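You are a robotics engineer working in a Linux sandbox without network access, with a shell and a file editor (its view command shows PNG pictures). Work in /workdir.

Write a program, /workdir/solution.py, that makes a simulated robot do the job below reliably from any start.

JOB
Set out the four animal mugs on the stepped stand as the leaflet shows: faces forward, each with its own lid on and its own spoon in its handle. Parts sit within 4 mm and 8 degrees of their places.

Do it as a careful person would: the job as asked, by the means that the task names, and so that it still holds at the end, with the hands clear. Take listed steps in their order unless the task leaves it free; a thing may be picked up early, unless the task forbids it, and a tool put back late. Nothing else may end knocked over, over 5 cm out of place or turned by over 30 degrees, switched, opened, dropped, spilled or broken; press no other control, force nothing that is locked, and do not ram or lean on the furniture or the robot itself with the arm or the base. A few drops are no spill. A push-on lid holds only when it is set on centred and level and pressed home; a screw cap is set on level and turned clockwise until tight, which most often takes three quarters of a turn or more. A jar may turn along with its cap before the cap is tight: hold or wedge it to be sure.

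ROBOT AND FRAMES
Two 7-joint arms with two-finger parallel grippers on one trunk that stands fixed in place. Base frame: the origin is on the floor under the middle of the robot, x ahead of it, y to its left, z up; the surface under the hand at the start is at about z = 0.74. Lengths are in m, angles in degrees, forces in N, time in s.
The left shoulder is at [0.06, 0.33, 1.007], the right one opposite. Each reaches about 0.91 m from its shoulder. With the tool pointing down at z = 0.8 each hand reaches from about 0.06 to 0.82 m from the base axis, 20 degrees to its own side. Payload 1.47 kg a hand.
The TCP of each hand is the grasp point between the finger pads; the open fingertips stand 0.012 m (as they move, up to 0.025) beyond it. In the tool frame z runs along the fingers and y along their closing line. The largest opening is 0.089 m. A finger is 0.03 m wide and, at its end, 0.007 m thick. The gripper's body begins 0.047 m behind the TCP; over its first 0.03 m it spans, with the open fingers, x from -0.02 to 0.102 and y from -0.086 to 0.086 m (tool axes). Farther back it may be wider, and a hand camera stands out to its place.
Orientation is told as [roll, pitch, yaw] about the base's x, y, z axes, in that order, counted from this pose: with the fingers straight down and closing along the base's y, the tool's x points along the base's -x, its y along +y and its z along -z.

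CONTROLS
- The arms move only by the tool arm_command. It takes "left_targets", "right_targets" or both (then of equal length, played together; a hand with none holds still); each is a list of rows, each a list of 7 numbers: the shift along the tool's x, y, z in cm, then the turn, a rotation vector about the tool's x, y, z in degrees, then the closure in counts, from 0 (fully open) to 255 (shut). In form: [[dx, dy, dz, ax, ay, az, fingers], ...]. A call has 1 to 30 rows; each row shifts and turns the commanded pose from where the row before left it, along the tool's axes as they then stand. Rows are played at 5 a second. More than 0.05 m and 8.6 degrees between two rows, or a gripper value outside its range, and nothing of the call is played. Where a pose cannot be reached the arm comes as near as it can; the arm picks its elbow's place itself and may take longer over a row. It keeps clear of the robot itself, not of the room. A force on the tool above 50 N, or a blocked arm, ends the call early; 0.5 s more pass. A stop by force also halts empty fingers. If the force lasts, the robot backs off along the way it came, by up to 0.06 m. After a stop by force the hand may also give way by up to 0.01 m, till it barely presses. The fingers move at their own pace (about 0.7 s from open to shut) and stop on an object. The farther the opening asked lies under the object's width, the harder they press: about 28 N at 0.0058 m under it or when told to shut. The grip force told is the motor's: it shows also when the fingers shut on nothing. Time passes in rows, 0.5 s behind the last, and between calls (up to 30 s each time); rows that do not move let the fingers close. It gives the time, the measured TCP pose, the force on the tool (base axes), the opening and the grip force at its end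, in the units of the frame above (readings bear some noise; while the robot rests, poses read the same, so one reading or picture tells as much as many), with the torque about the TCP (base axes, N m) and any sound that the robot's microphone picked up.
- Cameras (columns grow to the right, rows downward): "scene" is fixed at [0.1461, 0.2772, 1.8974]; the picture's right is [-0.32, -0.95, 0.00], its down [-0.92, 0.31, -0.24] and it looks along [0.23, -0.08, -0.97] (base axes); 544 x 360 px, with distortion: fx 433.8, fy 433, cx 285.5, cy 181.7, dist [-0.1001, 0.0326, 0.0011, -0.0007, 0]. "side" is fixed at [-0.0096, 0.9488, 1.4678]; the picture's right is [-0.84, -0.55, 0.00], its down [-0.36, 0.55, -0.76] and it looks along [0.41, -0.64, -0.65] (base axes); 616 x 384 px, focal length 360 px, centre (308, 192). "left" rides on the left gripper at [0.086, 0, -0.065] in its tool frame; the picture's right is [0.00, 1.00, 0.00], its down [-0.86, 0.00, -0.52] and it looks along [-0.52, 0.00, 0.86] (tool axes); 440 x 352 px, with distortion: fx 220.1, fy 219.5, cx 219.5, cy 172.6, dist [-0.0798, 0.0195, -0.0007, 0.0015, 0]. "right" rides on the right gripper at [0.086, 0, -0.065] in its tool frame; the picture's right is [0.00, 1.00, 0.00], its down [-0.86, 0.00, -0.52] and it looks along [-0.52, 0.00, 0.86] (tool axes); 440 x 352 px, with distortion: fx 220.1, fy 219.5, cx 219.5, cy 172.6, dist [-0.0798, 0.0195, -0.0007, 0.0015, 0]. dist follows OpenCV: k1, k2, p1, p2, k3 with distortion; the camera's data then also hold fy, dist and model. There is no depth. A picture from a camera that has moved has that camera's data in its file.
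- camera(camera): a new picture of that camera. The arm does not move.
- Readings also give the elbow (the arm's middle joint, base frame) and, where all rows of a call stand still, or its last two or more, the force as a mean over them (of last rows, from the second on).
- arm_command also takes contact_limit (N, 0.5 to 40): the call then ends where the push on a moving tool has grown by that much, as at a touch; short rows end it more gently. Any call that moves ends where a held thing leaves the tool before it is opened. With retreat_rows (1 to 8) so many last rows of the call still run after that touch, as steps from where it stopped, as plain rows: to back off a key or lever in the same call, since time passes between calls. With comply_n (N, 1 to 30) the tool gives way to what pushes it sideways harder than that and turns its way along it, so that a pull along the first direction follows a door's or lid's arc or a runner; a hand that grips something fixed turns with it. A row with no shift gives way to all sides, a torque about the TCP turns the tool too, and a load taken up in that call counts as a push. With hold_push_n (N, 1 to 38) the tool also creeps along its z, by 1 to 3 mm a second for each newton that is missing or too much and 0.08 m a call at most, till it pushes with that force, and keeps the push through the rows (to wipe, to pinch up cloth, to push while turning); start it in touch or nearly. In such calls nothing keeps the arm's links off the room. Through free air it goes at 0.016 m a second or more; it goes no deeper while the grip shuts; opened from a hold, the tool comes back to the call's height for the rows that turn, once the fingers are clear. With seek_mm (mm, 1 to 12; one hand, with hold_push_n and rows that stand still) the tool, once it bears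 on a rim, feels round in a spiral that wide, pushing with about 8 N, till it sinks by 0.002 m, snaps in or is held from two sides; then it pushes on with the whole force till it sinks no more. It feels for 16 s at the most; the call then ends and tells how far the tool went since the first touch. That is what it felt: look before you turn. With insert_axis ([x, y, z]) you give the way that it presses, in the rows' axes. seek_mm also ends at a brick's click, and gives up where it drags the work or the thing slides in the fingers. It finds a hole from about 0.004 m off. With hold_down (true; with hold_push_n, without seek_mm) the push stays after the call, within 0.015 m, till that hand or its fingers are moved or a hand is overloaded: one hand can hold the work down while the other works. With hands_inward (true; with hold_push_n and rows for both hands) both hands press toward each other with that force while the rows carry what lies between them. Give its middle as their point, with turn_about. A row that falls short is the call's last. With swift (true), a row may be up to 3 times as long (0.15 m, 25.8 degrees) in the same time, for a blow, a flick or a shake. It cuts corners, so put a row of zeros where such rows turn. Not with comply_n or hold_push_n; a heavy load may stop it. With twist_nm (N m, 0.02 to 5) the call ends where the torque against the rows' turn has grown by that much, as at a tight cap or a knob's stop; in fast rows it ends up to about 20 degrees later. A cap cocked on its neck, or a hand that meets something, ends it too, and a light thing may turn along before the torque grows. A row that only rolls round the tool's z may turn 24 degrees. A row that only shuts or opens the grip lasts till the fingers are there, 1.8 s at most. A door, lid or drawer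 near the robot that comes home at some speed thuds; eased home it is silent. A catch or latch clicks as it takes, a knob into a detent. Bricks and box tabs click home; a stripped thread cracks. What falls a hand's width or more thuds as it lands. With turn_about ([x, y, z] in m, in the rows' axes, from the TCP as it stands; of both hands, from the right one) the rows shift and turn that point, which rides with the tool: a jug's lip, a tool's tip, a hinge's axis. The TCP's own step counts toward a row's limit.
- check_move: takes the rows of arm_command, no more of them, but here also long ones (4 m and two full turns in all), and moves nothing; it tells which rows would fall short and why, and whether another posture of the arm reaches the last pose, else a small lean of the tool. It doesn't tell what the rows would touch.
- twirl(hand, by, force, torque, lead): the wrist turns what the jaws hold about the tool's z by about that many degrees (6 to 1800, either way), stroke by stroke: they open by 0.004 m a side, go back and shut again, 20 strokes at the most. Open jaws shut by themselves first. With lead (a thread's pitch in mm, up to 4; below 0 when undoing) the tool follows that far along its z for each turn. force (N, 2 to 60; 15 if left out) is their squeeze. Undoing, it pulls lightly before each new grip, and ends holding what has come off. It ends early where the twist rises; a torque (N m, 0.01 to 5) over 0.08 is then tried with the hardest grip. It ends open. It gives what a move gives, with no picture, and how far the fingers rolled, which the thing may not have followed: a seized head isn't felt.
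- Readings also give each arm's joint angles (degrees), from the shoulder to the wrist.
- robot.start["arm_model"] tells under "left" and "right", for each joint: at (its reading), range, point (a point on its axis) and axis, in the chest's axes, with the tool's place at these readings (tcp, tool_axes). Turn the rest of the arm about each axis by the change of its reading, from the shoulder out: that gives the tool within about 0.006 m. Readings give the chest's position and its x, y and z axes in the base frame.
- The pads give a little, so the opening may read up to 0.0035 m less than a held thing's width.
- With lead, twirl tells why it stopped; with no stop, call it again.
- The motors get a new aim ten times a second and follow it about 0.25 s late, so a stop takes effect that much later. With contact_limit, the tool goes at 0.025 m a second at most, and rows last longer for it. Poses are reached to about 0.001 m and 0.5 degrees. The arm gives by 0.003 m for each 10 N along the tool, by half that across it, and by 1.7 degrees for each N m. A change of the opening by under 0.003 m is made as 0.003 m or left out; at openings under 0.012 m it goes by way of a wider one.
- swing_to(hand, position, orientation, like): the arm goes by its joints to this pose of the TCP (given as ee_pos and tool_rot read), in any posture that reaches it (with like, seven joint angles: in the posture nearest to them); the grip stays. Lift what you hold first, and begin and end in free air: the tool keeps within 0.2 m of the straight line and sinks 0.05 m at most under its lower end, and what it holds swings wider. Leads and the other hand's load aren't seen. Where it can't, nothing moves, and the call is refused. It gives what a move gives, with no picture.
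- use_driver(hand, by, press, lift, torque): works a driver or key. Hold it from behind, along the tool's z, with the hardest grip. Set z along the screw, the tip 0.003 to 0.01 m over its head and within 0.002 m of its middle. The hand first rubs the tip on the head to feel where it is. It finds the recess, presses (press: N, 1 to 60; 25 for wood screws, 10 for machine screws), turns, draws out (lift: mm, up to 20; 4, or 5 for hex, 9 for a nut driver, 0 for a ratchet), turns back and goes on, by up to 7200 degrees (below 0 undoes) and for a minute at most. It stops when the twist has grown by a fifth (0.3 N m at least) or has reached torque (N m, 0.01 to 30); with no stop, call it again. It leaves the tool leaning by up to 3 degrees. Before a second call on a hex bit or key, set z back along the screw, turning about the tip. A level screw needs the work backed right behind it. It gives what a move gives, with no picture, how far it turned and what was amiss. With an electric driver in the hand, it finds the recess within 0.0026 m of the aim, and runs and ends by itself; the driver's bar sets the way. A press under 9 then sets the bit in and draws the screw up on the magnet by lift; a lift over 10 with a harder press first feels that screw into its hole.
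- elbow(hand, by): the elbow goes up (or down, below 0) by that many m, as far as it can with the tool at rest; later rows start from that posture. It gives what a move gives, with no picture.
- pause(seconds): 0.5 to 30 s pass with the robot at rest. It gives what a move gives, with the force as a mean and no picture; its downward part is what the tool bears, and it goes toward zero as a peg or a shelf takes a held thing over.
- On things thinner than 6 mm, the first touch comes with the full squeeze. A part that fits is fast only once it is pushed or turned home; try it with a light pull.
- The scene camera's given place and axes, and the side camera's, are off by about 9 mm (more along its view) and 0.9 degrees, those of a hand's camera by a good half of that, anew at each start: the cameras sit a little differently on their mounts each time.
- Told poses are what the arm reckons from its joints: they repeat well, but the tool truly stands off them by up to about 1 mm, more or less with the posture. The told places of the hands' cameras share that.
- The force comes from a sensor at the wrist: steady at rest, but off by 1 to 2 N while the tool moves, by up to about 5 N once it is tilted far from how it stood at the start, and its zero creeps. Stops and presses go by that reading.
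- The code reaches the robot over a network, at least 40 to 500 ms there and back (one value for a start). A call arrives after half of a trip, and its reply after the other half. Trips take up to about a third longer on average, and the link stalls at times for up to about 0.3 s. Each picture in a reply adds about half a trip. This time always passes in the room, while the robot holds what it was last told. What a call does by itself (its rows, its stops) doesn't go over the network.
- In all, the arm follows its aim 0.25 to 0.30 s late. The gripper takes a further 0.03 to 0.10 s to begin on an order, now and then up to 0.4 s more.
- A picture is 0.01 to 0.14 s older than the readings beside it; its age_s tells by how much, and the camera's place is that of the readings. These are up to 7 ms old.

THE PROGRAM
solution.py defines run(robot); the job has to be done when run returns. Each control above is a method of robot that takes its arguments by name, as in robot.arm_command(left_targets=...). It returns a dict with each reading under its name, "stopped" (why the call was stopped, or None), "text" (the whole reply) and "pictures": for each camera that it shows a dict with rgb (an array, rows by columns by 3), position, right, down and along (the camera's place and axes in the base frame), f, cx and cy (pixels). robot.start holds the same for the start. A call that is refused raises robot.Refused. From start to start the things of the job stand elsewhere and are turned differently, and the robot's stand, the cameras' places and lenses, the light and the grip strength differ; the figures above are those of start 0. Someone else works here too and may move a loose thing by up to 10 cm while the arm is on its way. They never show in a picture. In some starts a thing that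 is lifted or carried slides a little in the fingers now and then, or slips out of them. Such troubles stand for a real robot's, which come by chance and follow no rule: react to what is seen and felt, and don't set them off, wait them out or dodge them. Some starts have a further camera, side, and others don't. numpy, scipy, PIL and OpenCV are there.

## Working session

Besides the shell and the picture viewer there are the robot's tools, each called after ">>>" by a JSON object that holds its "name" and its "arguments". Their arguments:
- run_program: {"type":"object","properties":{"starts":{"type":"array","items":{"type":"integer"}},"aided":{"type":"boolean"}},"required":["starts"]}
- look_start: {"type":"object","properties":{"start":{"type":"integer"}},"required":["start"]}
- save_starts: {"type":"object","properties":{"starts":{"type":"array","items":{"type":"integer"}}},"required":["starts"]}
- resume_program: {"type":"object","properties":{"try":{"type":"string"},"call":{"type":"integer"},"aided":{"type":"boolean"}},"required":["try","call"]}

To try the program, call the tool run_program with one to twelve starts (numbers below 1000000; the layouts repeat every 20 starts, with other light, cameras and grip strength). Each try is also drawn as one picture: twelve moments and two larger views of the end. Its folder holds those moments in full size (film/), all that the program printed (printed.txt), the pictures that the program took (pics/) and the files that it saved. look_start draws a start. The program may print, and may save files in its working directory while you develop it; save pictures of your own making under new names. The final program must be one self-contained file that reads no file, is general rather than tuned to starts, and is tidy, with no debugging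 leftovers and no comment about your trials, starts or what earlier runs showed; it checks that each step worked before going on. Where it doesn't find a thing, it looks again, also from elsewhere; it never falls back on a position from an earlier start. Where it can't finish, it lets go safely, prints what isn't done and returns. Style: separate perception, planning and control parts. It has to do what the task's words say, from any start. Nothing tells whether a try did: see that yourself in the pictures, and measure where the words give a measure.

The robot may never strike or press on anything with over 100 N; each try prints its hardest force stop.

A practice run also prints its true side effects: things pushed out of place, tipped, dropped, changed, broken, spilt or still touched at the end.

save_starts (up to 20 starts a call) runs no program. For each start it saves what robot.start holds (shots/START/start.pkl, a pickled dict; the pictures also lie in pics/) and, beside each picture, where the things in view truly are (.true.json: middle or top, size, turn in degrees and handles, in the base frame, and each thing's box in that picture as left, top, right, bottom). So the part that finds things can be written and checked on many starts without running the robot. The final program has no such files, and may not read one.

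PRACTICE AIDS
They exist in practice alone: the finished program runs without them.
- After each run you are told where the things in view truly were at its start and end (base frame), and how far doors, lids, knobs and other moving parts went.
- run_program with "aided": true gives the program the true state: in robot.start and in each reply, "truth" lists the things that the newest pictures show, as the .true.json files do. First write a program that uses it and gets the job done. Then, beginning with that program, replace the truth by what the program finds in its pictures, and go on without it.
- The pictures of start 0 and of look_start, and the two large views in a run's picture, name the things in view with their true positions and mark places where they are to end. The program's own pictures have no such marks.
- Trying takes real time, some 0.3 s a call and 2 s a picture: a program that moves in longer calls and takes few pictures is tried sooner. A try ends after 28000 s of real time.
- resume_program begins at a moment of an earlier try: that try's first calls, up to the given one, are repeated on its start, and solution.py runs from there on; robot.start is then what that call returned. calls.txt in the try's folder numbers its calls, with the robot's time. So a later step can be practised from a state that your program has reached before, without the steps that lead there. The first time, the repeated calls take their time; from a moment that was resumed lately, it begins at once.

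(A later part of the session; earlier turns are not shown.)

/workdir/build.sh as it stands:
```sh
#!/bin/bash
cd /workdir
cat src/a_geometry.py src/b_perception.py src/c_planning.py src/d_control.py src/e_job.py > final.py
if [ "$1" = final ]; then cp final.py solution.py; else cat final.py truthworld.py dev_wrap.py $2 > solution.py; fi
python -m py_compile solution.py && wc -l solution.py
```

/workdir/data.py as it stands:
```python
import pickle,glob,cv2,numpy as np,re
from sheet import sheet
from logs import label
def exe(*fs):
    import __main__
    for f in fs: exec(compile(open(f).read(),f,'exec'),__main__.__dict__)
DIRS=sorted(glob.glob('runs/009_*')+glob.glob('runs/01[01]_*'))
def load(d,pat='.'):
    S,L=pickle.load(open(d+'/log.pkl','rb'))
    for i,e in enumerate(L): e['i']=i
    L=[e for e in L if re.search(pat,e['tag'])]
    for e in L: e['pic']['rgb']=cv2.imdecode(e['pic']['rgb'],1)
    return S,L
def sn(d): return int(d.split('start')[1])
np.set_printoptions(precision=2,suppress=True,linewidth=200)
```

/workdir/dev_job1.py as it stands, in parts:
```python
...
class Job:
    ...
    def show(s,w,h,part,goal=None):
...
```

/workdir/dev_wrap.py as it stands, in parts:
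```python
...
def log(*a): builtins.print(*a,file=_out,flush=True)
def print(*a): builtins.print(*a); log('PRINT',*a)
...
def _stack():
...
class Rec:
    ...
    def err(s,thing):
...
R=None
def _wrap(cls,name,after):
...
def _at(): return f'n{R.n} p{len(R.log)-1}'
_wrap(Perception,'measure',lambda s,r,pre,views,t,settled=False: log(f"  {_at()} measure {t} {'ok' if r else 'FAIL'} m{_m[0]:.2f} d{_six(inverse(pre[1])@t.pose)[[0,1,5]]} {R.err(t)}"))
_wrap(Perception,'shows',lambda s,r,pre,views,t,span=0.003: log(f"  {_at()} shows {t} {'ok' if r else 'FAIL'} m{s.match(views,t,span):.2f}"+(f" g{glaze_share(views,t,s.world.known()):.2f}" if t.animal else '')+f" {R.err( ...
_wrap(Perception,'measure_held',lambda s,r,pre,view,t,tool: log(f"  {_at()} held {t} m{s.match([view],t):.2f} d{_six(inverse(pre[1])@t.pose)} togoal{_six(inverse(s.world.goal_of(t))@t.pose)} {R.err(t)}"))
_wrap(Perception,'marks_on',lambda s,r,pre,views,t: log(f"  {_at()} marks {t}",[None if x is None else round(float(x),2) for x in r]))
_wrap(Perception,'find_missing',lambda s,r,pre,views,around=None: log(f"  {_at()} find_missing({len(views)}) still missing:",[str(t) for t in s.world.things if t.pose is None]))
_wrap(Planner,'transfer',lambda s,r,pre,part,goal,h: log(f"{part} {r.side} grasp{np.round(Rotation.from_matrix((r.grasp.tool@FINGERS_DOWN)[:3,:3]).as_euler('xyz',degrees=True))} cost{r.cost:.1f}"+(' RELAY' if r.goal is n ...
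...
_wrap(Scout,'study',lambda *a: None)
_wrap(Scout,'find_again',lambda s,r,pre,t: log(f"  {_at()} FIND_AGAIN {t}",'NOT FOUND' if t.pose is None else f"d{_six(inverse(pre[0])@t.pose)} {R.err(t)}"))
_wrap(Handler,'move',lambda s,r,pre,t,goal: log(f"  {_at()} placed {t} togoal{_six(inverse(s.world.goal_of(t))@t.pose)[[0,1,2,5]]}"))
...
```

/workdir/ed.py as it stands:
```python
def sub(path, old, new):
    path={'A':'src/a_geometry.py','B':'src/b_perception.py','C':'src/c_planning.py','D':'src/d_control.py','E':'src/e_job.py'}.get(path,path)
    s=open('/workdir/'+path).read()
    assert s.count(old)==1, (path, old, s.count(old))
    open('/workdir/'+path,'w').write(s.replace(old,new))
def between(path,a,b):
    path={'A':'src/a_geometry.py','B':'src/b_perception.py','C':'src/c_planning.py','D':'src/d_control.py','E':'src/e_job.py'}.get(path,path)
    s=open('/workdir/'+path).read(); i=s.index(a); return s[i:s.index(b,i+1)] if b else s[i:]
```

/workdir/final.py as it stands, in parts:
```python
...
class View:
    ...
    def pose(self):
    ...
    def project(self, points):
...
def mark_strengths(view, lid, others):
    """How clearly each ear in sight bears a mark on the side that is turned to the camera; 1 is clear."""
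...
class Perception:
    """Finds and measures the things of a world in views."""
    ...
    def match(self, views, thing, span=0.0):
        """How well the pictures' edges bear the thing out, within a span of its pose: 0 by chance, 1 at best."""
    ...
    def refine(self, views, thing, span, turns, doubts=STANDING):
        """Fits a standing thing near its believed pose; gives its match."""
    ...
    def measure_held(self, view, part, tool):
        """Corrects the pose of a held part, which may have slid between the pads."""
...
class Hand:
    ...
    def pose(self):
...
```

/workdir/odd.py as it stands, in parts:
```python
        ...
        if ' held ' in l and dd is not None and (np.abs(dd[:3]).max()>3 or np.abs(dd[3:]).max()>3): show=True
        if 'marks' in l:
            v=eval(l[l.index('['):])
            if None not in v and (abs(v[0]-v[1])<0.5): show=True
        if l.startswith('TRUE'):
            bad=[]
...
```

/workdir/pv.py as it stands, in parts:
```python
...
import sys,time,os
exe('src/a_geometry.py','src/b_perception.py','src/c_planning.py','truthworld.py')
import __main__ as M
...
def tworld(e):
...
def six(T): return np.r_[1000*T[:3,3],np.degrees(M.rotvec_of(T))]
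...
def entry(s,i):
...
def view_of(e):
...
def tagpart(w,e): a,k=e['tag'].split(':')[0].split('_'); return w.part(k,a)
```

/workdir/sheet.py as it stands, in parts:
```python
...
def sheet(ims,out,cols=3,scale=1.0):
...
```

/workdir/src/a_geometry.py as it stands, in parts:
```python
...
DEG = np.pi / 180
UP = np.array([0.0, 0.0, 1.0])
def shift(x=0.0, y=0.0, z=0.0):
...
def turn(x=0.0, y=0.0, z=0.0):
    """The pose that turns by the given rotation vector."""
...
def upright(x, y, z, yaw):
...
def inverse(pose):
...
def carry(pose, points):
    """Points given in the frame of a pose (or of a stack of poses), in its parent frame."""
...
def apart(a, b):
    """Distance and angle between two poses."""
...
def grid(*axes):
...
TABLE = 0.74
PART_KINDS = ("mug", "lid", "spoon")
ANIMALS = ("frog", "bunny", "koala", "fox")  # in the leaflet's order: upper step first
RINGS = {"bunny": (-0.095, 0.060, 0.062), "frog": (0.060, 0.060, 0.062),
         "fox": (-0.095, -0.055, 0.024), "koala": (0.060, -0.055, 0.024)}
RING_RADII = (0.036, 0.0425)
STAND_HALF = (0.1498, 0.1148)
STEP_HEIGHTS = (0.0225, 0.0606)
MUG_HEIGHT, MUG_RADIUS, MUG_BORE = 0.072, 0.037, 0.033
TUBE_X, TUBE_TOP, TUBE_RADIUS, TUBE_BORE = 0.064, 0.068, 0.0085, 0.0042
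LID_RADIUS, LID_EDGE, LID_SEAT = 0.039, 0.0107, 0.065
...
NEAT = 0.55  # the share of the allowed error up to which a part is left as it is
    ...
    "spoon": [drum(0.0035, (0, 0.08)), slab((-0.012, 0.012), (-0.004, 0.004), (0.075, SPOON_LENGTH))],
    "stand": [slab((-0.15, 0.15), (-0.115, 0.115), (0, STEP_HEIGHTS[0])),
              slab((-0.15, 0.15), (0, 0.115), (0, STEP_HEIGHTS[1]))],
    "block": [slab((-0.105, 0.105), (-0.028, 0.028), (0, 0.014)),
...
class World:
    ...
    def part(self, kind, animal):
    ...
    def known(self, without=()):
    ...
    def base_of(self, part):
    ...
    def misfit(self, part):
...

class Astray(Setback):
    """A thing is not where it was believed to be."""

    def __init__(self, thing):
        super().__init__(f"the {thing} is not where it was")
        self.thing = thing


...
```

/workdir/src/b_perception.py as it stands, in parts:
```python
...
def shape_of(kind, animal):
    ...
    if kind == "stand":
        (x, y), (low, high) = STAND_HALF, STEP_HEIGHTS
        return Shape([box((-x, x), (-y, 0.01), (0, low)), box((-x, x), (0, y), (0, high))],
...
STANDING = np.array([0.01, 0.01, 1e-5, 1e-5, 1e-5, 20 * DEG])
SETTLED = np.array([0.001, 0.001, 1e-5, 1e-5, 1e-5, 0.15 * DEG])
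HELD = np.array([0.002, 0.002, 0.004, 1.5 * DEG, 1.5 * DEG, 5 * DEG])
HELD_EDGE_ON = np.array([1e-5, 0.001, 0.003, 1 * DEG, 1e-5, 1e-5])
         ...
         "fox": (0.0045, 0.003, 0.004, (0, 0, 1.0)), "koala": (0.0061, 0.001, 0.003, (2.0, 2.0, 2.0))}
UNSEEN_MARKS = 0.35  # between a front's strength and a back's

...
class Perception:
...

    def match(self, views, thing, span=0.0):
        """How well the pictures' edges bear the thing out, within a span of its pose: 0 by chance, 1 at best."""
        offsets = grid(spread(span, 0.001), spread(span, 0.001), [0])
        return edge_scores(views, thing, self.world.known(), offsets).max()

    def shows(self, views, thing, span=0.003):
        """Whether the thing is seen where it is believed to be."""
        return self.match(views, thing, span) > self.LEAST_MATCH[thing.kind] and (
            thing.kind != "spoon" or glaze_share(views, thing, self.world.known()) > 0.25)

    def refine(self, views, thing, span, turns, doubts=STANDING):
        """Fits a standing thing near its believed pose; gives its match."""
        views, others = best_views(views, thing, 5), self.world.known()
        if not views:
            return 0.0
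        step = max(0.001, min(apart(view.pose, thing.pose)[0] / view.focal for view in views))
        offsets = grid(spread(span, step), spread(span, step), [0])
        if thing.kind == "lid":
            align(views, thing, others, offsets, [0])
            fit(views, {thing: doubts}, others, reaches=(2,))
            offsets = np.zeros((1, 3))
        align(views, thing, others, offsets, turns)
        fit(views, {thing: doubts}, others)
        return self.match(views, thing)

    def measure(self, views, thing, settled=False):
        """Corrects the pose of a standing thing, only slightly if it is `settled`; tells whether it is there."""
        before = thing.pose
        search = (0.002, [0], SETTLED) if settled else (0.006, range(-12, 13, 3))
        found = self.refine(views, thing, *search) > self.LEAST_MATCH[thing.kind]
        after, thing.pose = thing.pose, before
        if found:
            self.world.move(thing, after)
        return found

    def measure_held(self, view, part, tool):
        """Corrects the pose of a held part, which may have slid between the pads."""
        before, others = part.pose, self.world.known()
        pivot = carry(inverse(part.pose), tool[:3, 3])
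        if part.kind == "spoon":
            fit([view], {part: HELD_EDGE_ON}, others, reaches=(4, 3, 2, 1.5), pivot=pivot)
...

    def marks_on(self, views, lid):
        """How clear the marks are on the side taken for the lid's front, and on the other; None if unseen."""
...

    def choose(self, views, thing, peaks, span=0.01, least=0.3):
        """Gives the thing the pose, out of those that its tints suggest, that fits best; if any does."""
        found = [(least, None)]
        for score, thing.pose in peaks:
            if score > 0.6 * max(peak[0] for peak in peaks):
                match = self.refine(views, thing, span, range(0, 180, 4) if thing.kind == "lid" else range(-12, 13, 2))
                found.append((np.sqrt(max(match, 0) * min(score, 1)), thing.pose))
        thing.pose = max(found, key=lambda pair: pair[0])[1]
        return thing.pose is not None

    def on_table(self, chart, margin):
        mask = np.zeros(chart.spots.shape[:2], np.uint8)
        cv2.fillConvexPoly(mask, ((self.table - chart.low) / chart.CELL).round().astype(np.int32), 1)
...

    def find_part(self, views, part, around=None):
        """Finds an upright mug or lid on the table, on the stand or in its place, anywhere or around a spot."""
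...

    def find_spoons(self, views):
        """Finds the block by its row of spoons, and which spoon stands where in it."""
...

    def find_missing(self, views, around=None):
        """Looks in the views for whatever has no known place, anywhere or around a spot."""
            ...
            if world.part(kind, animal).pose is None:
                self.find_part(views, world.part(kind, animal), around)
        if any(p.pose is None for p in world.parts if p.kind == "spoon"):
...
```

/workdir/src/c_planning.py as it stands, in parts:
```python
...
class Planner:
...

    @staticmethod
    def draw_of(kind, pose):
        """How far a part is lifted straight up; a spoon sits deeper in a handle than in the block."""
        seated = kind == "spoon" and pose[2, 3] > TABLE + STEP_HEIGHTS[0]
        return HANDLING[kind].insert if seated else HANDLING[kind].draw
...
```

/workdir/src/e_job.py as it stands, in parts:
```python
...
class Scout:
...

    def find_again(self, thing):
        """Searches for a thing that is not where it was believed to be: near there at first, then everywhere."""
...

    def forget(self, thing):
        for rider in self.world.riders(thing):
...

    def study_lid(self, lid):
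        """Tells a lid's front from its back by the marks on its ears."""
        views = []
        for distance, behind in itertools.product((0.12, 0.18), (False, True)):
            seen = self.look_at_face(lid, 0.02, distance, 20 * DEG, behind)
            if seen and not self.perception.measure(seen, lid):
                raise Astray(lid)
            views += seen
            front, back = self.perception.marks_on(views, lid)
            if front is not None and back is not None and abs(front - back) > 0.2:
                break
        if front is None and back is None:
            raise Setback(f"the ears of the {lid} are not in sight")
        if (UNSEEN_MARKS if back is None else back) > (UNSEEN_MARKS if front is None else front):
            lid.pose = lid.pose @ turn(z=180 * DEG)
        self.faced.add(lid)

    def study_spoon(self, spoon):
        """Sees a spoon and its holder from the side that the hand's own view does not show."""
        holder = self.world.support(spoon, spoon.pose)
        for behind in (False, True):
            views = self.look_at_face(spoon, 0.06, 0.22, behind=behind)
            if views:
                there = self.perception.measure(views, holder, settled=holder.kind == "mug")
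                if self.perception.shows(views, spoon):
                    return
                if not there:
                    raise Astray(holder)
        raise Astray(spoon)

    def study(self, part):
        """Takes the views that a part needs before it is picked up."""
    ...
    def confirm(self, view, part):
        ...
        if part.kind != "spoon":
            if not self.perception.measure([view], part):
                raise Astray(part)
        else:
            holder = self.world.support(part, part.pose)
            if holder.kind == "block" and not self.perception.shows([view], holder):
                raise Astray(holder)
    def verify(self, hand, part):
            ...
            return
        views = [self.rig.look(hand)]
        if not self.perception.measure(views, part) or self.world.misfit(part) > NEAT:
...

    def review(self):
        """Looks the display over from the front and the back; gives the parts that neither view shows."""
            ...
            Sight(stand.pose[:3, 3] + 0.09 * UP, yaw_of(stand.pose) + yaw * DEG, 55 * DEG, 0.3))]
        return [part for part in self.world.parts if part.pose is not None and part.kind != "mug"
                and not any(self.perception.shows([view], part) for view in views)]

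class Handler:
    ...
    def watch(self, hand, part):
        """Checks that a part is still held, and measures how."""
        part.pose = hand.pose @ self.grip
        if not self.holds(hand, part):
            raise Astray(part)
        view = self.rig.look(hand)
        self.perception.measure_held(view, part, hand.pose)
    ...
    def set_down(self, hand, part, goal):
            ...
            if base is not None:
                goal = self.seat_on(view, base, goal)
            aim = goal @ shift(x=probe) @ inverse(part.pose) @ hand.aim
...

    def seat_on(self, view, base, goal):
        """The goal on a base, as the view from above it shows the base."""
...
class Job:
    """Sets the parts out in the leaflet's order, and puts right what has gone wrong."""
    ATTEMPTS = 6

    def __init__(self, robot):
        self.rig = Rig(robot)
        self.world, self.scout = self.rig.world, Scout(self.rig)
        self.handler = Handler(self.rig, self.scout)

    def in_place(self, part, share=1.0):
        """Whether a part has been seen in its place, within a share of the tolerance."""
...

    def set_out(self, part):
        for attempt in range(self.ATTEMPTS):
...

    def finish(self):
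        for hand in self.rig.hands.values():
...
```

View /workdir/v/a.png

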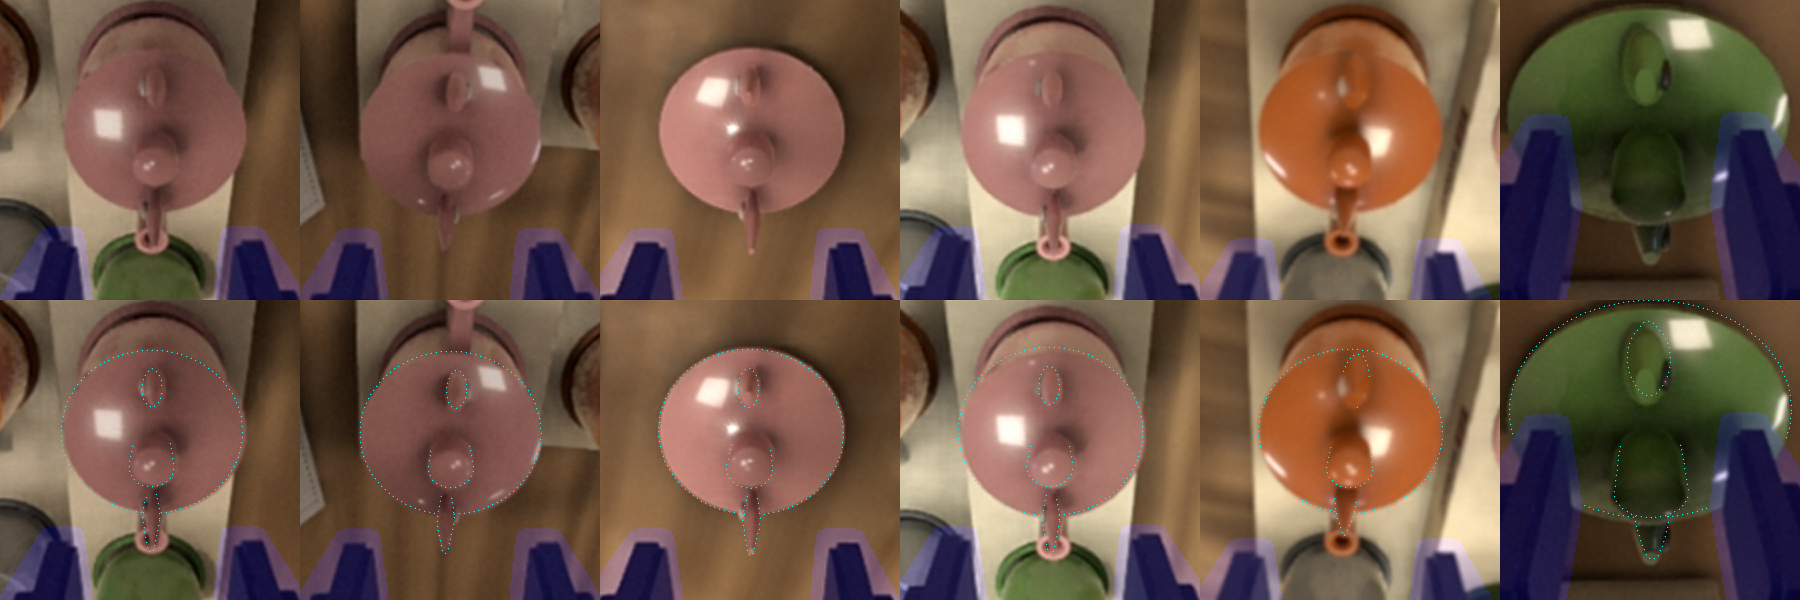

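```bash
cd /workdir; export OMP_NUM_THREADS=1 OPENBLAS_NUM_THREADS=1
cat > t_ly.py <<'E'
from pv import *
from multiprocessing import Pool
def one(d):
    n=len(pickle.load(open(d+'/log.pkl','rb'))[1]); R=[]; rng=np.random.default_rng(sn(d)); prev=None
    for i in range(n):
        e=entry(d,i); tag=e['tag']
        if '_lid:' not in tag and 'verify/study_spoon' not in tag or 'find_again' in tag or 'put_back' in tag: continue
        w=tworld(e); p=w.part('lid',tag.split('_')[0]); pc=Perception(w); v=view_of(e); kind=tag.split(':')[1]
        if p.pose[2,3]>.76 and 'watch' not in kind: p.pose[2,3]=w.goal_of(p)[2,3]
        T=p.pose; dist=apart(v.pose,T)[0]
        def trial(name,views):
            p.pose=T@upright(*rng.normal(0,0.001,2),0,rng.normal(0,2*DEG))
            if 'watch' in name:
                from t_close import tool_of
                pc.measure_held(views[0],p,tool_of(e)); m=pc.match(views,p)
            else: m=pc.refine(views,p,0.006,range(-12,13,3))
            R.append((name,p.animal,sn(d),i,m,*six(inverse(T)@p.pose)[[0,1,5]]))
        trial(kind+(' near' if 'reach' in kind and dist<.16 else ''),[v])
        if kind=='study_lid' and prev and prev[0]==tag: trial('study pair',[v,prev[1]])
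        prev=tag,v
    return R
if __name__=='__main__':
    cv2.setNumThreads(1)
    with Pool(2) as p: R=sum(p.map(one,sorted(glob.glob('runs/01[23]_*')),1),[])
    for k in sorted({r[0] for r in R}):
        print(k)
        for a in ANIMALS:
            A=np.array([r[2:] for r in R if r[:2]==(k,a)])
            if len(A): print('   ',a,len(A),'match',np.percentile(A[:,2],[0,50]),'mean',A[:,3:].mean(0),'sd',A[:,3:].std(0),'yaw worst',np.sort(np.abs(A[:,5]))[::-1][:3])
E
python t_ly.py
```

```text
move
    frog 2 match [0.4  0.44] mean [ 0.09 -0.25  1.15] sd [0.16 0.29 1.2 ] yaw worst [2.35 0.05]
    bunny 3 match [0.35 0.44] mean [ 0.23 -0.22 -2.42] sd [0.07 0.53 2.64] yaw worst [6.16 0.64 0.48]
    koala 2 match [0.44 0.44] mean [0.7  0.15 0.19] sd [0.13 1.06 0.2 ] yaw worst [0.39 0.01]
    fox 2 match [0.47 0.5 ] mean [ 0.01 -0.24 -0.13] sd [0.07 0.13 0.76] yaw worst [0.9  0.63]
move/reach_for
    frog 10 match [0.49 0.56] mean [-0.36  0.25 -0.4 ] sd [0.66 0.59 0.57] yaw worst [1.3  1.01 0.72]
    bunny 11 match [0.45 0.59] mean [-0.12  0.08  0.06] sd [0.79 0.55 2.71] yaw worst [7.08 5.38 0.83]
    koala 10 match [0.56 0.6 ] mean [-0.08 -0.33  0.02] sd [0.44 0.59 0.38] yaw worst [0.62 0.57 0.53]
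    fox 11 match [0.56 0.61] mean [-0.13  0.2  -0.13] sd [0.85 0.36 0.32] yaw worst [0.57 0.56 0.53]
move/reach_for near
    frog 12 match [0.55 0.6 ] mean [-0.27  0.11  1.19] sd [0.74 0.64 0.88] yaw worst [2.45 1.85 1.74]
    bunny 14 match [0.51 0.65] mean [-0.39 -0.02 -0.11] sd [0.86 0.73 0.44] yaw worst [0.77 0.76 0.69]
    koala 12 match [0.62 0.66] mean [-0.13 -0.28  0.1 ] sd [0.48 0.68 0.54] yaw worst [0.98 0.83 0.82]
    fox 13 match [0.61 0.65] mean [-0.14  0.15  0.05] sd [0.88 0.47 0.39] yaw worst [0.79 0.61 0.55]
move/reach_for/visit
    frog 2 match [0.52 0.54] mean [ 0.57 -0.38 -0.93] sd [0.21 0.12 0.52] yaw worst [1.45 0.41]
    bunny 3 match [0.47 0.6 ] mean [-0.24 -0.56 -0.32] sd [0.06 0.59 0.14] yaw worst [0.48 0.33 0.14]
    koala 2 match [0.56 0.57] mean [0.1  0.45 0.46] sd [0.46 0.73 0.14] yaw worst [0.6  0.32]
    fox 2 match [0.55 0.58] mean [ 0.12 -0.1  -0.85] sd [0.05 0.49 0.36] yaw worst [1.21 0.48]
move/set_down/watch
    frog 24 match [0.35 0.53] mean [-0.02 -0.02  0.46] sd [0.88 0.59 1.15] yaw worst [3.46 1.79 1.6 ]
    bunny 26 match [0.38 0.54] mean [-0.22 -0.04 -0.05] sd [0.85 0.71 0.46] yaw worst [1.26 0.85 0.8 ]
    koala 24 match [0.51 0.6 ] mean [-0.02 -0.33 -0.04] sd [0.64 0.75 0.42] yaw worst [0.83 0.81 0.79]
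    fox 24 match [0.5  0.57] mean [ 0.03 -0.11 -0.05] sd [0.61 0.57 0.59] yaw worst [1.37 1.23 1.1 ]
move/verify
    frog 10 match [0.45 0.49] mean [-0.24  0.11  1.63] sd [0.66 0.41 1.69] yaw worst [3.44 3.35 3.23]
    bunny 12 match [0.33 0.41] mean [-0.15  0.4  -0.74] sd [0.82 0.88 1.87] yaw worst [5.48 4.12 0.6 ]
    koala 10 match [0.4  0.47] mean [-0.09 -0.35 -0.02] sd [0.72 0.41 0.35] yaw worst [0.72 0.61 0.34]
    fox 10 match [0.5  0.51] mean [-0.3   0.05 -0.15] sd [0.62 0.52 0.5 ] yaw worst [1.   0.77 0.75]
move/verify/study_spoon
    frog 9 match [0.37 0.48] mean [-0.67  0.4  -0.62] sd [0.73 0.43 0.47] yaw worst [1.7  0.98 0.89]
    bunny 8 match [0.46 0.53] mean [-0.4   0.57 -0.22] sd [0.74 0.7  0.59] yaw worst [1.08 0.89 0.84]
    koala 10 match [0.38 0.45] mean [-0.27  0.3  -0.21] sd [0.75 0.66 0.5 ] yaw worst [1.03 0.89 0.55]
    fox 10 match [0.45 0.52] mean [-0.66  0.54 -0.72] sd [0.6  0.52 0.37] yaw worst [1.42 1.14 1.02]
study pair
    frog 10 match [0.54 0.59] mean [-0.19  0.37  0.31] sd [0.58 0.58 0.59] yaw worst [1.12 0.98 0.77]
    bunny 10 match [0.51 0.64] mean [-0.02  0.01  0.44] sd [0.52 0.76 0.62] yaw worst [1.5  1.3  1.14]
    koala 11 match [0.48 0.58] mean [ 0.13 -0.1   0.32] sd [0.69 0.69 0.51] yaw worst [1.01 0.98 0.71]
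    fox 13 match [0.31 0.64] mean [-0.02  0.02  0.62] sd [0.77 0.62 0.79] yaw worst [2.43 1.3  1.06]
study_lid
    frog 20 match [0.51 0.58] mean [-0.31  0.49 -0.02] sd [0.8  0.69 0.38] yaw worst [0.97 0.73 0.65]
    bunny 20 match [0.57 0.63] mean [-0.01  0.02 -0.06] sd [0.65 0.78 0.52] yaw worst [0.9  0.86 0.75]
    koala 21 match [0.56 0.6 ] mean [-0.05 -0.06  0.06] sd [0.66 0.72 0.48] yaw worst [1.06 0.91 0.8 ]
    fox 24 match [0.59 0.65] mean [-0.04  0.22 -0.05] sd [0.86 0.64 0.48] yaw worst [1.02 0.79 0.78]
study_lid/visit
    frog 4 match [0.55 0.58] mean [ 0.68 -0.16 -0.18] sd [0.43 0.27 0.43] yaw worst [0.57 0.45 0.42]
    bunny 4 match [0.58 0.63] mean [-0.38 -0.58 -0.45] sd [0.75 0.46 0.35] yaw worst [1.05 0.36 0.2 ]
    koala 4 match [0.57 0.61] mean [0.33 0.71 0.61] sd [0.78 0.74 0.12] yaw worst [0.8  0.63 0.53]
    fox 4 match [0.56 0.63] mean [ 0.47 -0.05 -0.29] sd [0.42 0.66 0.67] yaw worst [1.42 0.37 0.1 ]
```

```bash
cd /workdir; export OMP_NUM_THREADS=1 OPENBLAS_NUM_THREADS=1
cat > t_v5.py <<'E'
from pv import *
ims=[]
for d in sorted(glob.glob('runs/01[23]_*')):
    L=pickle.load(open(d+'/log.pkl','rb'))[1]; row=[]
    for i in [i for i,e in enumerate(L) if e['tag'].startswith('koala_lid:study_lid')]:
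        e=entry(d,i); v=view_of(e); w=tworld(e); p=tagpart(w,e); Perception(w).refine([v],p,0.004,[0])
        eye=carry(inverse(p.pose@shift(z=.022)),v.pose[:3,3]); front=eye[1]<0
        ms=mark_strengths(v,p,w.known()); print(sn(d),i,'front' if front else 'back ',np.array(ms),'dist %.2f el %.0f az %.0f'%(np.linalg.norm(eye),np.degrees(np.arcsin(eye[2]/np.linalg.norm(eye))),np.degrees(np.arctan(eye[0]/eye[1]))))
        c=v.project(p.pose[:3,3]+.02*UP); im=cv2.getRectSubPix(v.rgb,(170,110),tuple(c)); im=(im*200/np.percentile(im,95)).clip(0,255).astype(np.uint8)[::-1,::-1,::-1]
        im=cv2.resize(im,None,fx=2.6,fy=2.6,interpolation=cv2.INTER_CUBIC); cv2.putText(im,f"{sn(d)} {'F' if front else 'B'}",(5,20),0,.7,(0,255,255),2); row.append((not front,im))
    if sn(d) in (205,210,208,200,204,207): ims+=[r[1] for r in sorted(row[:2],key=lambda r:r[0])]
sheet(ims,'v/a.png',4,1)
E
python t_v5.py
```

```text
200 56 back  [0.18 0.23] dist 0.15 el 46 az -2
200 57 front [1.14 0.82] dist 0.12 el 46 az -10
201 51 back  [0.36 0.37] dist 0.12 el 69 az 9
201 52 front [0.95 1.12] dist 0.12 el 48 az 5
202 52 back  [0.13 0.14] dist 0.11 el 46 az -1
202 53 front [0.94 0.73] dist 0.11 el 46 az 0
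203 55 back  [0.18 0.14] dist 0.12 el 50 az 0
203 56 front [1.1  0.93] dist 0.12 el 50 az 9
204 55 back  [0.22 0.1 ] dist 0.12 el 57 az 0
204 56 front [1.06 1.17] dist 0.12 el 46 az -0
205 56 front [0.66 0.93] dist 0.11 el 66 az 5
205 57 back  [0.11 0.05] dist 0.11 el 45 az 2
206 56 back  [ 0.39 -0.08] dist 0.12 el 57 az -2
206 57 front [1.22 1.08] dist 0.12 el 47 az -2
207 56 back  [0.1  0.33] dist 0.13 el 66 az -3
207 57 front [1.25 1.45] dist 0.12 el 47 az -1
208 52 front [0.9  1.13] dist 0.12 el 49 az 3
208 53 back  [0.15 0.15] dist 0.12 el 48 az 19
209 52 back  [0.05 0.22] dist 0.11 el 46 az 4
209 53 front [0.97 1.  ] dist 0.11 el 47 az 3
210 53 front [0.92 0.91] dist 0.12 el 48 az 2
210 54 back  [0.17 0.1 ] dist 0.13 el 47 az -8
210 55 front [1.32 0.98] dist 0.19 el 47 az -1
211 59 back  [0.1  0.12] dist 0.16 el 66 az -1
211 60 front [1.19 1.21] dist 0.12 el 44 az -3
```

View /workdir/v/a.png

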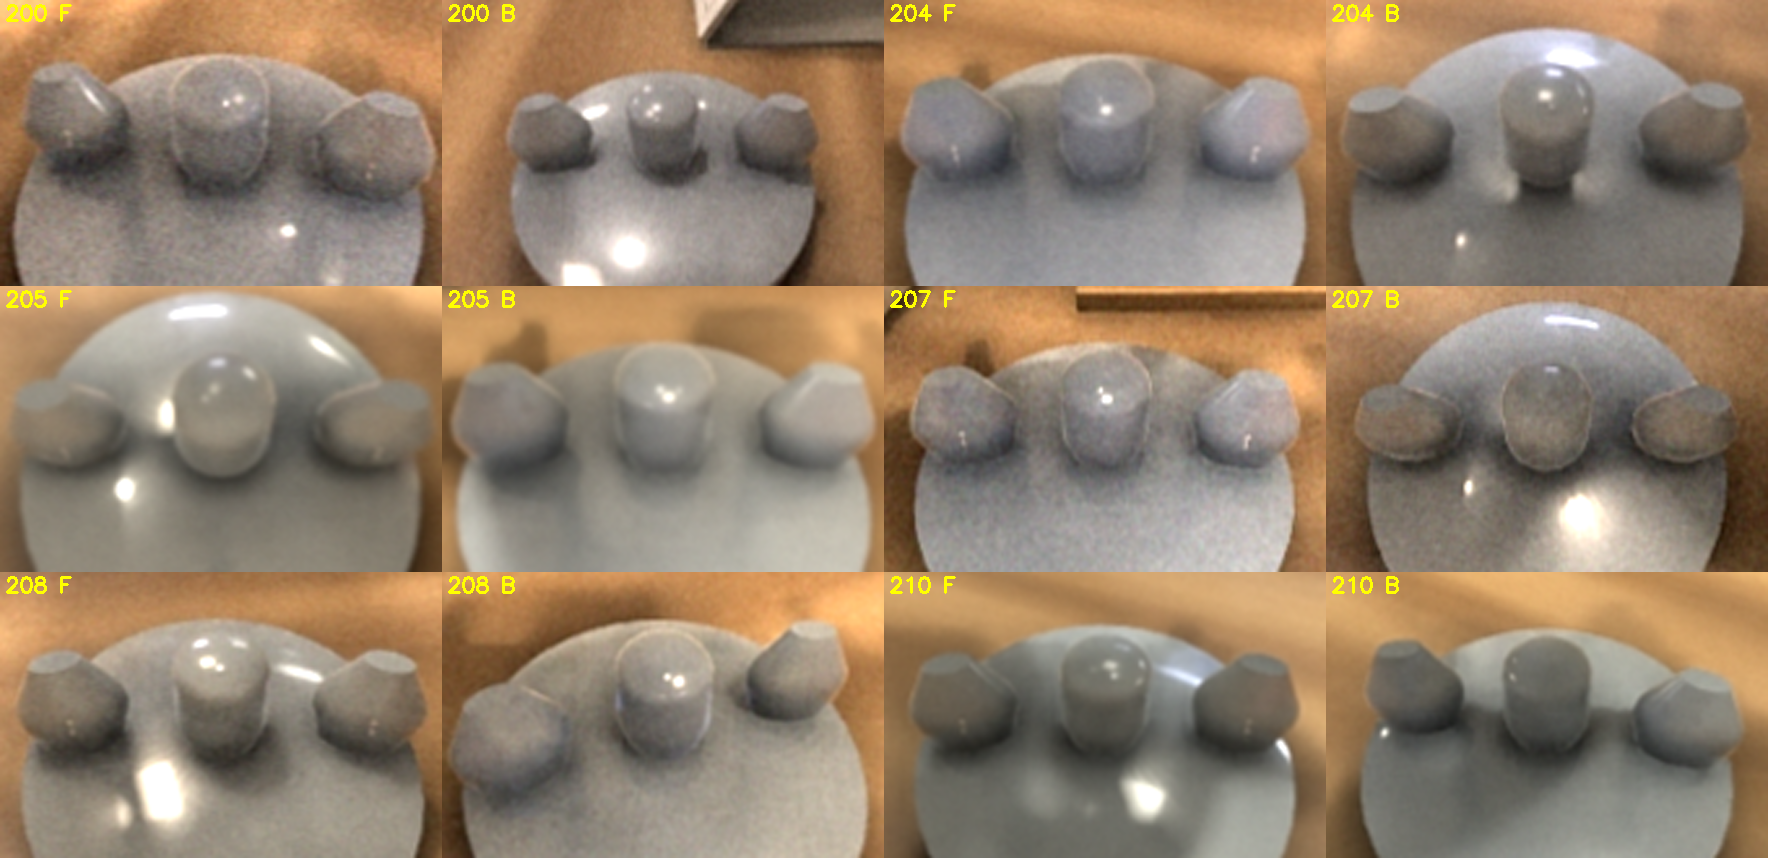

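```bash
cd /workdir; export OMP_NUM_THREADS=1 OPENBLAS_NUM_THREADS=1
python - <<'E'
from ed import *
sub('A','''class Astray(Setback):
    """A thing is not where it was believed to be."""

    def __init__(self, thing):
        super().__init__(f"the {thing} is not where it was")
        self.thing = thing
''','''class Astray(Setback):
    """A thing does not seem to be where it was believed to be; it is to be sought near there, or near a pose."""

    def __init__(self, thing, near=None):
        super().__init__(f"the {thing} is not where it was")
        self.thing, self.spot = thing, (thing.pose if near is None else near)[:2, 3]
''')
sub('A','''RINGS = {"bunny": (-0.095, 0.060, 0.062), "frog": (0.060, 0.060, 0.062),
         "fox": (-0.095, -0.055, 0.024), "koala": (0.060, -0.055, 0.024)}
''','''LOW_STEP, HIGH_STEP = 0.024, 0.062
RINGS = {"bunny": (-0.095, 0.060, HIGH_STEP), "frog": (0.060, 0.060, HIGH_STEP),
         "fox": (-0.095, -0.055, LOW_STEP), "koala": (0.060, -0.055, LOW_STEP)}
''')
sub('A','STEP_HEIGHTS = (0.0225, 0.0606)\n','STEP_EDGES = (0.0225, 0.0606)  # the heights at which the steps\' bevelled edges show\n')
sub('A','(0, STEP_HEIGHTS[0])','(0, LOW_STEP)')
sub('A','(0, STEP_HEIGHTS[1])','(0, HIGH_STEP)')
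s=open('src/b_perception.py').read().replace('STAND_HALF, STEP_HEIGHTS','STAND_HALF, STEP_EDGES'); open('src/b_perception.py','w').write(s)
sub('C','TABLE + STEP_HEIGHTS[0]','TABLE + LOW_STEP')
sub('B','UNSEEN_MARKS = 0.35','UNSEEN_MARKS = 0.55')
sub('B','''SETTLED = np.array([0.001, 0.001, 1e-5, 1e-5, 1e-5, 0.15 * DEG])
''','''UNTURNED = np.array([0.002, 0.002, 1e-5, 1e-5, 1e-5, 1e-5])
SIDEWAYS = np.array([1e-5, 0.001, 1e-5, 1e-5, 1e-5, 1e-5])
''')
sub('B',between('B','    def match(self','    def measure_held'),'''    def match(self, views, thing, span=0.0):
        """How well the pictures' edges bear the thing out, within a span of its pose: 0 by chance, 1 at best."""
        offsets = grid(spread(span, 0.001), spread(span, 0.001), [0])
        return edge_scores(views, thing, self.world.known(), offsets).max()

    def shows(self, views, thing):
        """Whether the thing, or a mug or lid on it, is seen where it is believed to be."""
        if thing.kind == "spoon":
            return any(self.match([view], thing, 0.003) > self.LEAST_MATCH["spoon"]
                       and glaze_share([view], thing, self.world.known()) > 0.25 for view in views)
        return self.match(views, thing, 0.003) > self.LEAST_MATCH[thing.kind] or any(
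            self.shows(views, rider) for rider in self.world.riders(thing) if rider.kind != "spoon")

    def refine(self, views, thing, doubts, span, turns):
        """Fits a standing thing within a span of its believed pose, turned by one of the turns; gives its match."""
        views, others = best_views(views, thing, 5), self.world.known()
        if not views:
            return 0.0
        step = max(0.001, min(apart(view.pose, thing.pose)[0] / view.focal for view in views))
        offsets = grid(*(spread(min(span, 3 * doubt), step) for doubt in doubts[:2]), [0]) @ thing.pose[:3, :3].T
        if thing.kind == "lid":
            align(views, thing, others, offsets, [0])
            fit(views, {thing: UNTURNED}, others, reaches=(2,))
            offsets = np.zeros((1, 3))
        align(views, thing, others, offsets, turns if doubts[5] > DEG else [0])
        fit(views, {thing: doubts}, others)
        return self.match(views, thing)

    def measure(self, views, thing, doubts=STANDING):
        """Corrects the pose of a standing thing; tells whether it is there."""
        before = thing.pose
        self.refine(views, thing, doubts, 0.006, range(-12, 13, 3))
        found, after, thing.pose = self.shows(views, thing), thing.pose, before
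        if found:
            self.world.move(thing, after)
        return found

    def recognise(self, views, thing):
        """Whether the thing is still there; one that stands bare and free is measured too."""
        if thing.kind in ("spoon", "stand") or (thing.kind == "mug" and self.world.riders(thing)):
            return self.shows(views, thing)
        return self.measure(views, thing)

''')
sub('B',between('B','    def marks_on','    def choose'),'')
sub('B',between('B','    def choose','    def on_table'),'''    def choose(self, views, thing, peaks, span=0.01, least=0.3):
        """Gives the thing the pose, out of those that its tints suggest, that fits best; if any does."""
        found, turns = [(least, None)], range(0, 180, 4) if thing.kind == "lid" else range(-12, 13, 2)
        for score, thing.pose in peaks:
            if score > 0.6 * peaks[0][0]:
                match = self.refine(views, thing, STANDING, span, turns)
                if match > 0.6 * self.LEAST_MATCH.get(thing.kind, 0):
                    found.append((np.sqrt(match * min(score, 1)), thing.pose))
        thing.pose = max(found, key=lambda pair: pair[0])[1]
        return thing.pose is not None

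''')
sub('B',between('B','    def find_part','    def find_spoons'),'''    def find_part(self, views, part, spot=None):
        """Finds an upright mug or lid, anywhere or around a spot. A lid may be on its mug."""
        mug, lid = (self.world.part(kind, part.animal) for kind in ("mug", "lid"))
        chart = Chart(views, *(self.TABLE_SPAN if spot is None else (spot - 0.22, spot + 0.22)))
        rests = [(level, self.room(chart, part, level)) for level in (TABLE, TABLE + LOW_STEP, TABLE + HIGH_STEP)]
        if part is lid and mug.pose is not None:
            rests.append((mug.pose[2, 3] + LID_SEAT, np.linalg.norm(chart.spots - mug.pose[:2, 3], axis=2) < 0.008))
        elif part is lid and spot is not None:
            rests += [(level + LID_SEAT, room) for level, room in rests]
        template, yaws = template_of(part.kind, part.animal), np.arange(0, 360 if part is mug else 1, 10) * DEG
        peaks = [peak for level, room in rests if room.any()
                 for peak in chart.peaks(chart.scores(template, yaws, level), yaws, 4, level, room)]
        if part is mug and lid.pose is not None and lid.pose[2, 3] > TABLE + HIGH_STEP + 0.001:
            peaks = [(1.0, lid.pose @ shift(z=-LID_SEAT) @ turn(z=yaw)) for yaw in (0, np.pi)]
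        self.choose(views, part, sorted(peaks, key=lambda peak: -peak[0])[:6])

''')
sub('B','def find_missing(self, views, around=None):','def find_missing(self, views, spot=None):')
sub('B','world.part(kind, animal), around)','world.part(kind, animal), spot)')

sub('E',between('E','    def find_again','    def forget'),'''    def find_again(self, thing, spot):
        """Searches for a thing that may have left its place: around a spot at first, then everywhere."""
        views = []
        for yaw in (0, 90, 180, 270):
            views += self.rig.look_at(Sight(np.append(spot, TABLE + 0.06), yaw * DEG, 62 * DEG, 0.32))
            if len(views) > 1 or yaw == 270:
                if thing.pose is not None and not self.perception.recognise(views, thing):
                    self.forget(thing)
                self.perception.find_missing(views, spot)
                if not self.missing():
                    return
        views += self.overlook()
        self.perception.find_missing(views)
        self.comb(views)

''')
sub('E',between('E','    def study_lid','    def study(self'),'''    def study_lid(self, lid):
        """Tells a lid's front from its back by the marks on its ears."""
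        marks = {False: [], True: []}
        for distance, behind in itertools.product((0.12, 0.17), marks):
            for view in self.look_at_face(lid, 0.02, distance, 20 * DEG, behind):
                if not self.perception.measure([view], lid):
                    raise Astray(lid)
                marks[behind] += mark_strengths(view, lid, self.world.known())
            front, back = (np.mean(strengths or UNSEEN_MARKS) for strengths in marks.values())
            if all(marks.values()) and abs(front - back) > 0.3:
                break
        if not any(marks.values()):
            raise Setback(f"the ears of the {lid} are not in sight")
        if back > front:
            lid.pose = lid.pose @ turn(z=np.pi)
        self.faced.add(lid)

    def study_spoon(self, spoon):
        """Sees a spoon and its holder from the side that the hand's own view does not show."""
        holder = self.world.support(spoon, spoon.pose)
        for behind in (False, True):
            views = self.look_at_face(spoon, 0.06, 0.22, behind=behind)
            if views and not self.perception.recognise(views, holder):
                raise Astray(holder)
            if self.perception.shows(views, spoon):
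                return
        raise Astray(spoon)

''')
sub('E','''            if not self.perception.measure([view], part):
                raise Astray(part)
        else:''','''            if not self.perception.measure([view], part, STANDING if part.kind == "mug" else UNTURNED):
                raise Astray(part)
        else:''')
sub('E','if holder.kind == "block" and not self.perception.shows([view], holder):','if not self.perception.shows([view], holder):')
sub('E',between('E','        views = [self.rig.look(hand)]','    def review'),'''        views = [self.rig.look(hand)] if part.kind == "mug" else self.look_at_face(part, 0.02, 0.2, 10 * DEG)
        if not self.perception.measure(views, part) or self.world.misfit(part) > NEAT:
            views += self.look_at_face(part, 0.03, 0.2, 10 * DEG, behind=part.kind == "lid")
            if not self.perception.measure(views, part):
                raise Astray(part)

''')
sub('E','''        return [part for part in self.world.parts if part.pose is not None and part.kind != "mug"
                and not any(self.perception.shows([view], part) for view in views)]''','''        return [part for part in self.world.parts
                if part.pose is not None and not any(self.perception.shows([view], part) for view in views)]''')
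sub('E','goal = self.seat_on(view, base, goal)','goal = self.seat_on(view, base, part, goal)')
sub('E',between('E','    def seat_on','    @staticmethod'),'''    def seat_on(self, view, base, part, goal):
        """The goal on a base, as the view from above it shows the base."""
        seat = inverse(base.pose) @ goal
        if not (self.perception.shows([view], base) if base.kind == "stand"
                else self.perception.measure([view], base, SIDEWAYS if part.kind == "spoon" else UNTURNED)):
            raise Astray(base)
        return base.pose @ seat

''')
sub('E','''        part.pose = hand.pose @ self.grip
        self.let_go(hand, part)
        raise Astray(part)
''','''        part.pose = origin
        self.scout.faced.discard(part)
        self.let_go(hand, part)
        raise Astray(part, hand.pose)
''')
sub('E',between('E','    def set_out','    def finish'),'''    def set_out(self, part, share):
        """Works on a part until it is in its place; the first attempts aim at a share of the tolerance."""
        for attempt in range(self.ATTEMPTS):
            if part.pose is None or self.in_place(part, share if attempt < 3 else self.PASSABLE):
                return
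            if part.kind != "mug" and not self.in_place(self.world.base_of(part)):
                return
            try:
                for rider in self.world.riders(part)[::-1]:
                    self.bring(rider, self.homes[rider])
                self.scout.study(part)
                if not self.in_place(part, share):
                    self.homes.setdefault(part, part.pose)
                    self.handler.move(part, self.world.goal_of(part))
            except Astray as astray:
                self.scout.find_again(astray.thing, astray.spot)
            except Setback as setback:
                print(f"{part}: {setback}")

    def bring(self, part, goal):
        self.scout.study(part)
        self.handler.move(part, goal)

    def run(self):
        self.scout.survey()
        for share in (NEAT, self.PASSABLE, self.PASSABLE):
            for part in self.world.parts:
                self.set_out(part, share)
            for part in self.scout.review():
                if part.pose is not None:
                    self.scout.find_again(part, part.pose[:2, 3])
            if all(self.in_place(part) for part in self.world.parts):
                return

''')
sub('E','    ATTEMPTS = 6\n','    ATTEMPTS = 6\n    PASSABLE = 0.9  # the share of the tolerance that will do where a part does not come out neater\n')
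sub('E','        self.handler = Handler(self.rig, self.scout)\n','        self.handler = Handler(self.rig, self.scout)\n        self.homes = {}  # from where each part was first taken\n')
sub('dev_wrap.py','views,t,settled=False:','views,t,doubts=None:')
sub('dev_wrap.py',between('dev_wrap.py',"_wrap(Perception,'shows'","_wrap(Perception,'measure_held'"),'''def _shows(s,r,pre,views,t):
    if views and sys._getframe(2).f_code.co_name not in('measure','<genexpr>') or 'review' in _stack(): log(f"  {_at()} shows {t} {'ok' if r else 'FAIL'} m{s.match(views,t,0.003):.2f}"+(f" g{glaze_share(views,t,s.world.known()):.2f}" if t.animal else '')+f" {R.err(t)}"+(' review' if 'review' in _stack() else ''))
_wrap(Perception,'shows',_shows)
_ms=mark_strengths
def mark_strengths(*a):
    r=_ms(*a); log(f"  {_at()} marks {a[1]}",[round(float(x),2) for x in r]); return r
_choose=Perception.choose
def _choose2(s,views,t,peaks,*a,**k):
    r=_choose(s,views,t,peaks,*a,**k); log(f"  {_at()} choose {t}",[round(float(p[0]),2) for p in peaks[:3]],f"m{s.match(best_views(views,t,5),t):.2f}" if r else 'none'); return r
Perception.choose=_choose2
''')
sub('dev_wrap.py',between('dev_wrap.py',"_wrap(Perception,'marks_on'","_wrap(Perception,'find_missing'"),'')
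sub('dev_wrap.py','lambda s,r,pre,t: log(f"  {_at()} FIND_AGAIN','lambda s,r,pre,t,spot: log(f"  {_at()} FIND_AGAIN')
sub('odd.py',between('odd.py',"        if 'marks' in l:","        if l.startswith('TRUE')"),'''        if ' marks ' in l:
            v=eval(l[l.index('['):])
            if not v or 0.4<np.mean(v)<0.75: show=True
''')
E
./build.sh
cat > t_stage.py <<'E'
from pv import *
# true pose of each mug relative to its goal (stand as surveyed) after each stage
R=[]
for d in sorted(sum([glob.glob('runs/'+p+'*') for p in sys.argv[1:]],[])):
    L=pickle.load(open(d+'/log.pkl','rb'))[1]
    for a in ANIMALS:
        row=[]
        for k in PART_KINDS:
            es=[e for e in L if e['tag'].startswith(f'{a}_{k}:move') and ('verify' in e['tag'] or e['tag'].endswith(':move')) and f'{a} mug' in e['fresh']]
            if not es: break
            e=es[-1]; w=tworld(e); w.stand.pose=e['belief']['stand',None]; m=w.part('mug',a); row.append(six(inverse(w.goal_of(m))@m.pose)[[0,1,5]])
        if len(row)==3: R.append(np.r_[sn(d),ANIMALS.index(a),np.concatenate(row)])
R=np.array(R); print(len(R)); print('mean',R[:,2:].mean(0)); print('sd  ',R[:,2:].std(0)); print('max ',np.abs(R[:,2:]).max(0))
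print('lid push sd',(R[:,5:8]-R[:,2:5]).std(0),'spoon push sd',(R[:,8:11]-R[:,5:8]).std(0),'max',np.abs(R[:,8:11]-R[:,5:8]).max(0))
print(R[np.hypot(R[:,8],R[:,9])>1.8].round(1))
E
python t_stage.py 012 013
cat > t_aim.py <<'E'
from pv import *
from t_close import tool_of
R={}
for d in sorted(glob.glob('runs/013*')):
    for e in pickle.load(open(d+'/log.pkl','rb'))[1]:
        if ':move' in e['tag'] and 'put_back' not in e['tag']: R.setdefault(e['tag'].split('_',1)[1],[]).append(six(inverse(e['aim'])@tool_of(e)))
for k,v in R.items(): v=np.array(v); print(k,len(v),'mean',v.mean(0),'sd',v.std(0))
E
python t_aim.py
```

```text
1855 solution.py
37
mean [-0.13  0.45  0.   -0.08  0.43  0.03  0.12  0.43 -0.19]
sd   [0.92 0.59 0.31 0.99 0.61 0.33 1.1  0.62 0.58]
max  [1.89 1.39 0.74 1.89 1.39 0.74 3.79 1.71 1.34]
lid push sd [0.17 0.08 0.16] spoon push sd [0.65 0.36 0.58] max [3. 1. 1.]
[[204.    0.    1.9  -0.5   0.4   1.9  -0.5   0.4   1.9  -0.2  -0.6]
 [211.    0.    1.2  -0.6   0.    1.8  -0.9   0.    1.8  -0.9   0. ]
 [211.    1.    0.2   1.4   0.    0.8   1.1   0.    3.8   0.8   1. ]
 [211.    2.    1.2   0.4   0.    1.8   0.1   0.    1.8   0.1   0. ]]
mug:move/reach_for 99 mean [ 0.02 -0.05 -0.03 -0.01 -0.    0.02] sd [0.37 0.32 0.27 0.13 0.12 0.13]
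mug:move/set_down/watch 81 mean [-0.11 -0.12 -0.07 -0.02 -0.01 -0.02] sd [0.36 0.37 0.23 0.12 0.12 0.15]
mug:move/verify 40 mean [-0.05 -0.13  0.21 -0.02 -0.03 -0.03] sd [0.34 0.32 0.33 0.1  0.12 0.12]
lid:move/reach_for 84 mean [-0.05  0.05 -0.06  0.02  0.01  0.  ] sd [0.3  0.33 0.3  0.12 0.11 0.14]
lid:move/set_down/watch 80 mean [ 0.09  0.   -0.05 -0.01 -0.01  0.  ] sd [0.38 0.36 0.26 0.13 0.12 0.13]
lid:move/verify 42 mean [-0.01  0.08 -0.09 -0.02  0.02 -0.02] sd [0.28 0.3  0.38 0.12 0.12 0.1 ]
spoon:move/reach_for 82 mean [ 0.   -0.04 -0.07 -0.04  0.04  0.06] sd [0.32 0.32 0.32 0.12 0.1  0.09]
spoon:move/set_down/watch 78 mean [ 0.01  0.16 -0.05 -0.    0.   -0.01] sd [0.42 0.43 0.29 0.11 0.1  0.15]
spoon:move/verify/study_spoon 37 mean [-0.01 -0.01 -0.07 -0.   -0.01  0.01] sd [0.26 0.35 0.32 0.13 0.12 0.14]
```

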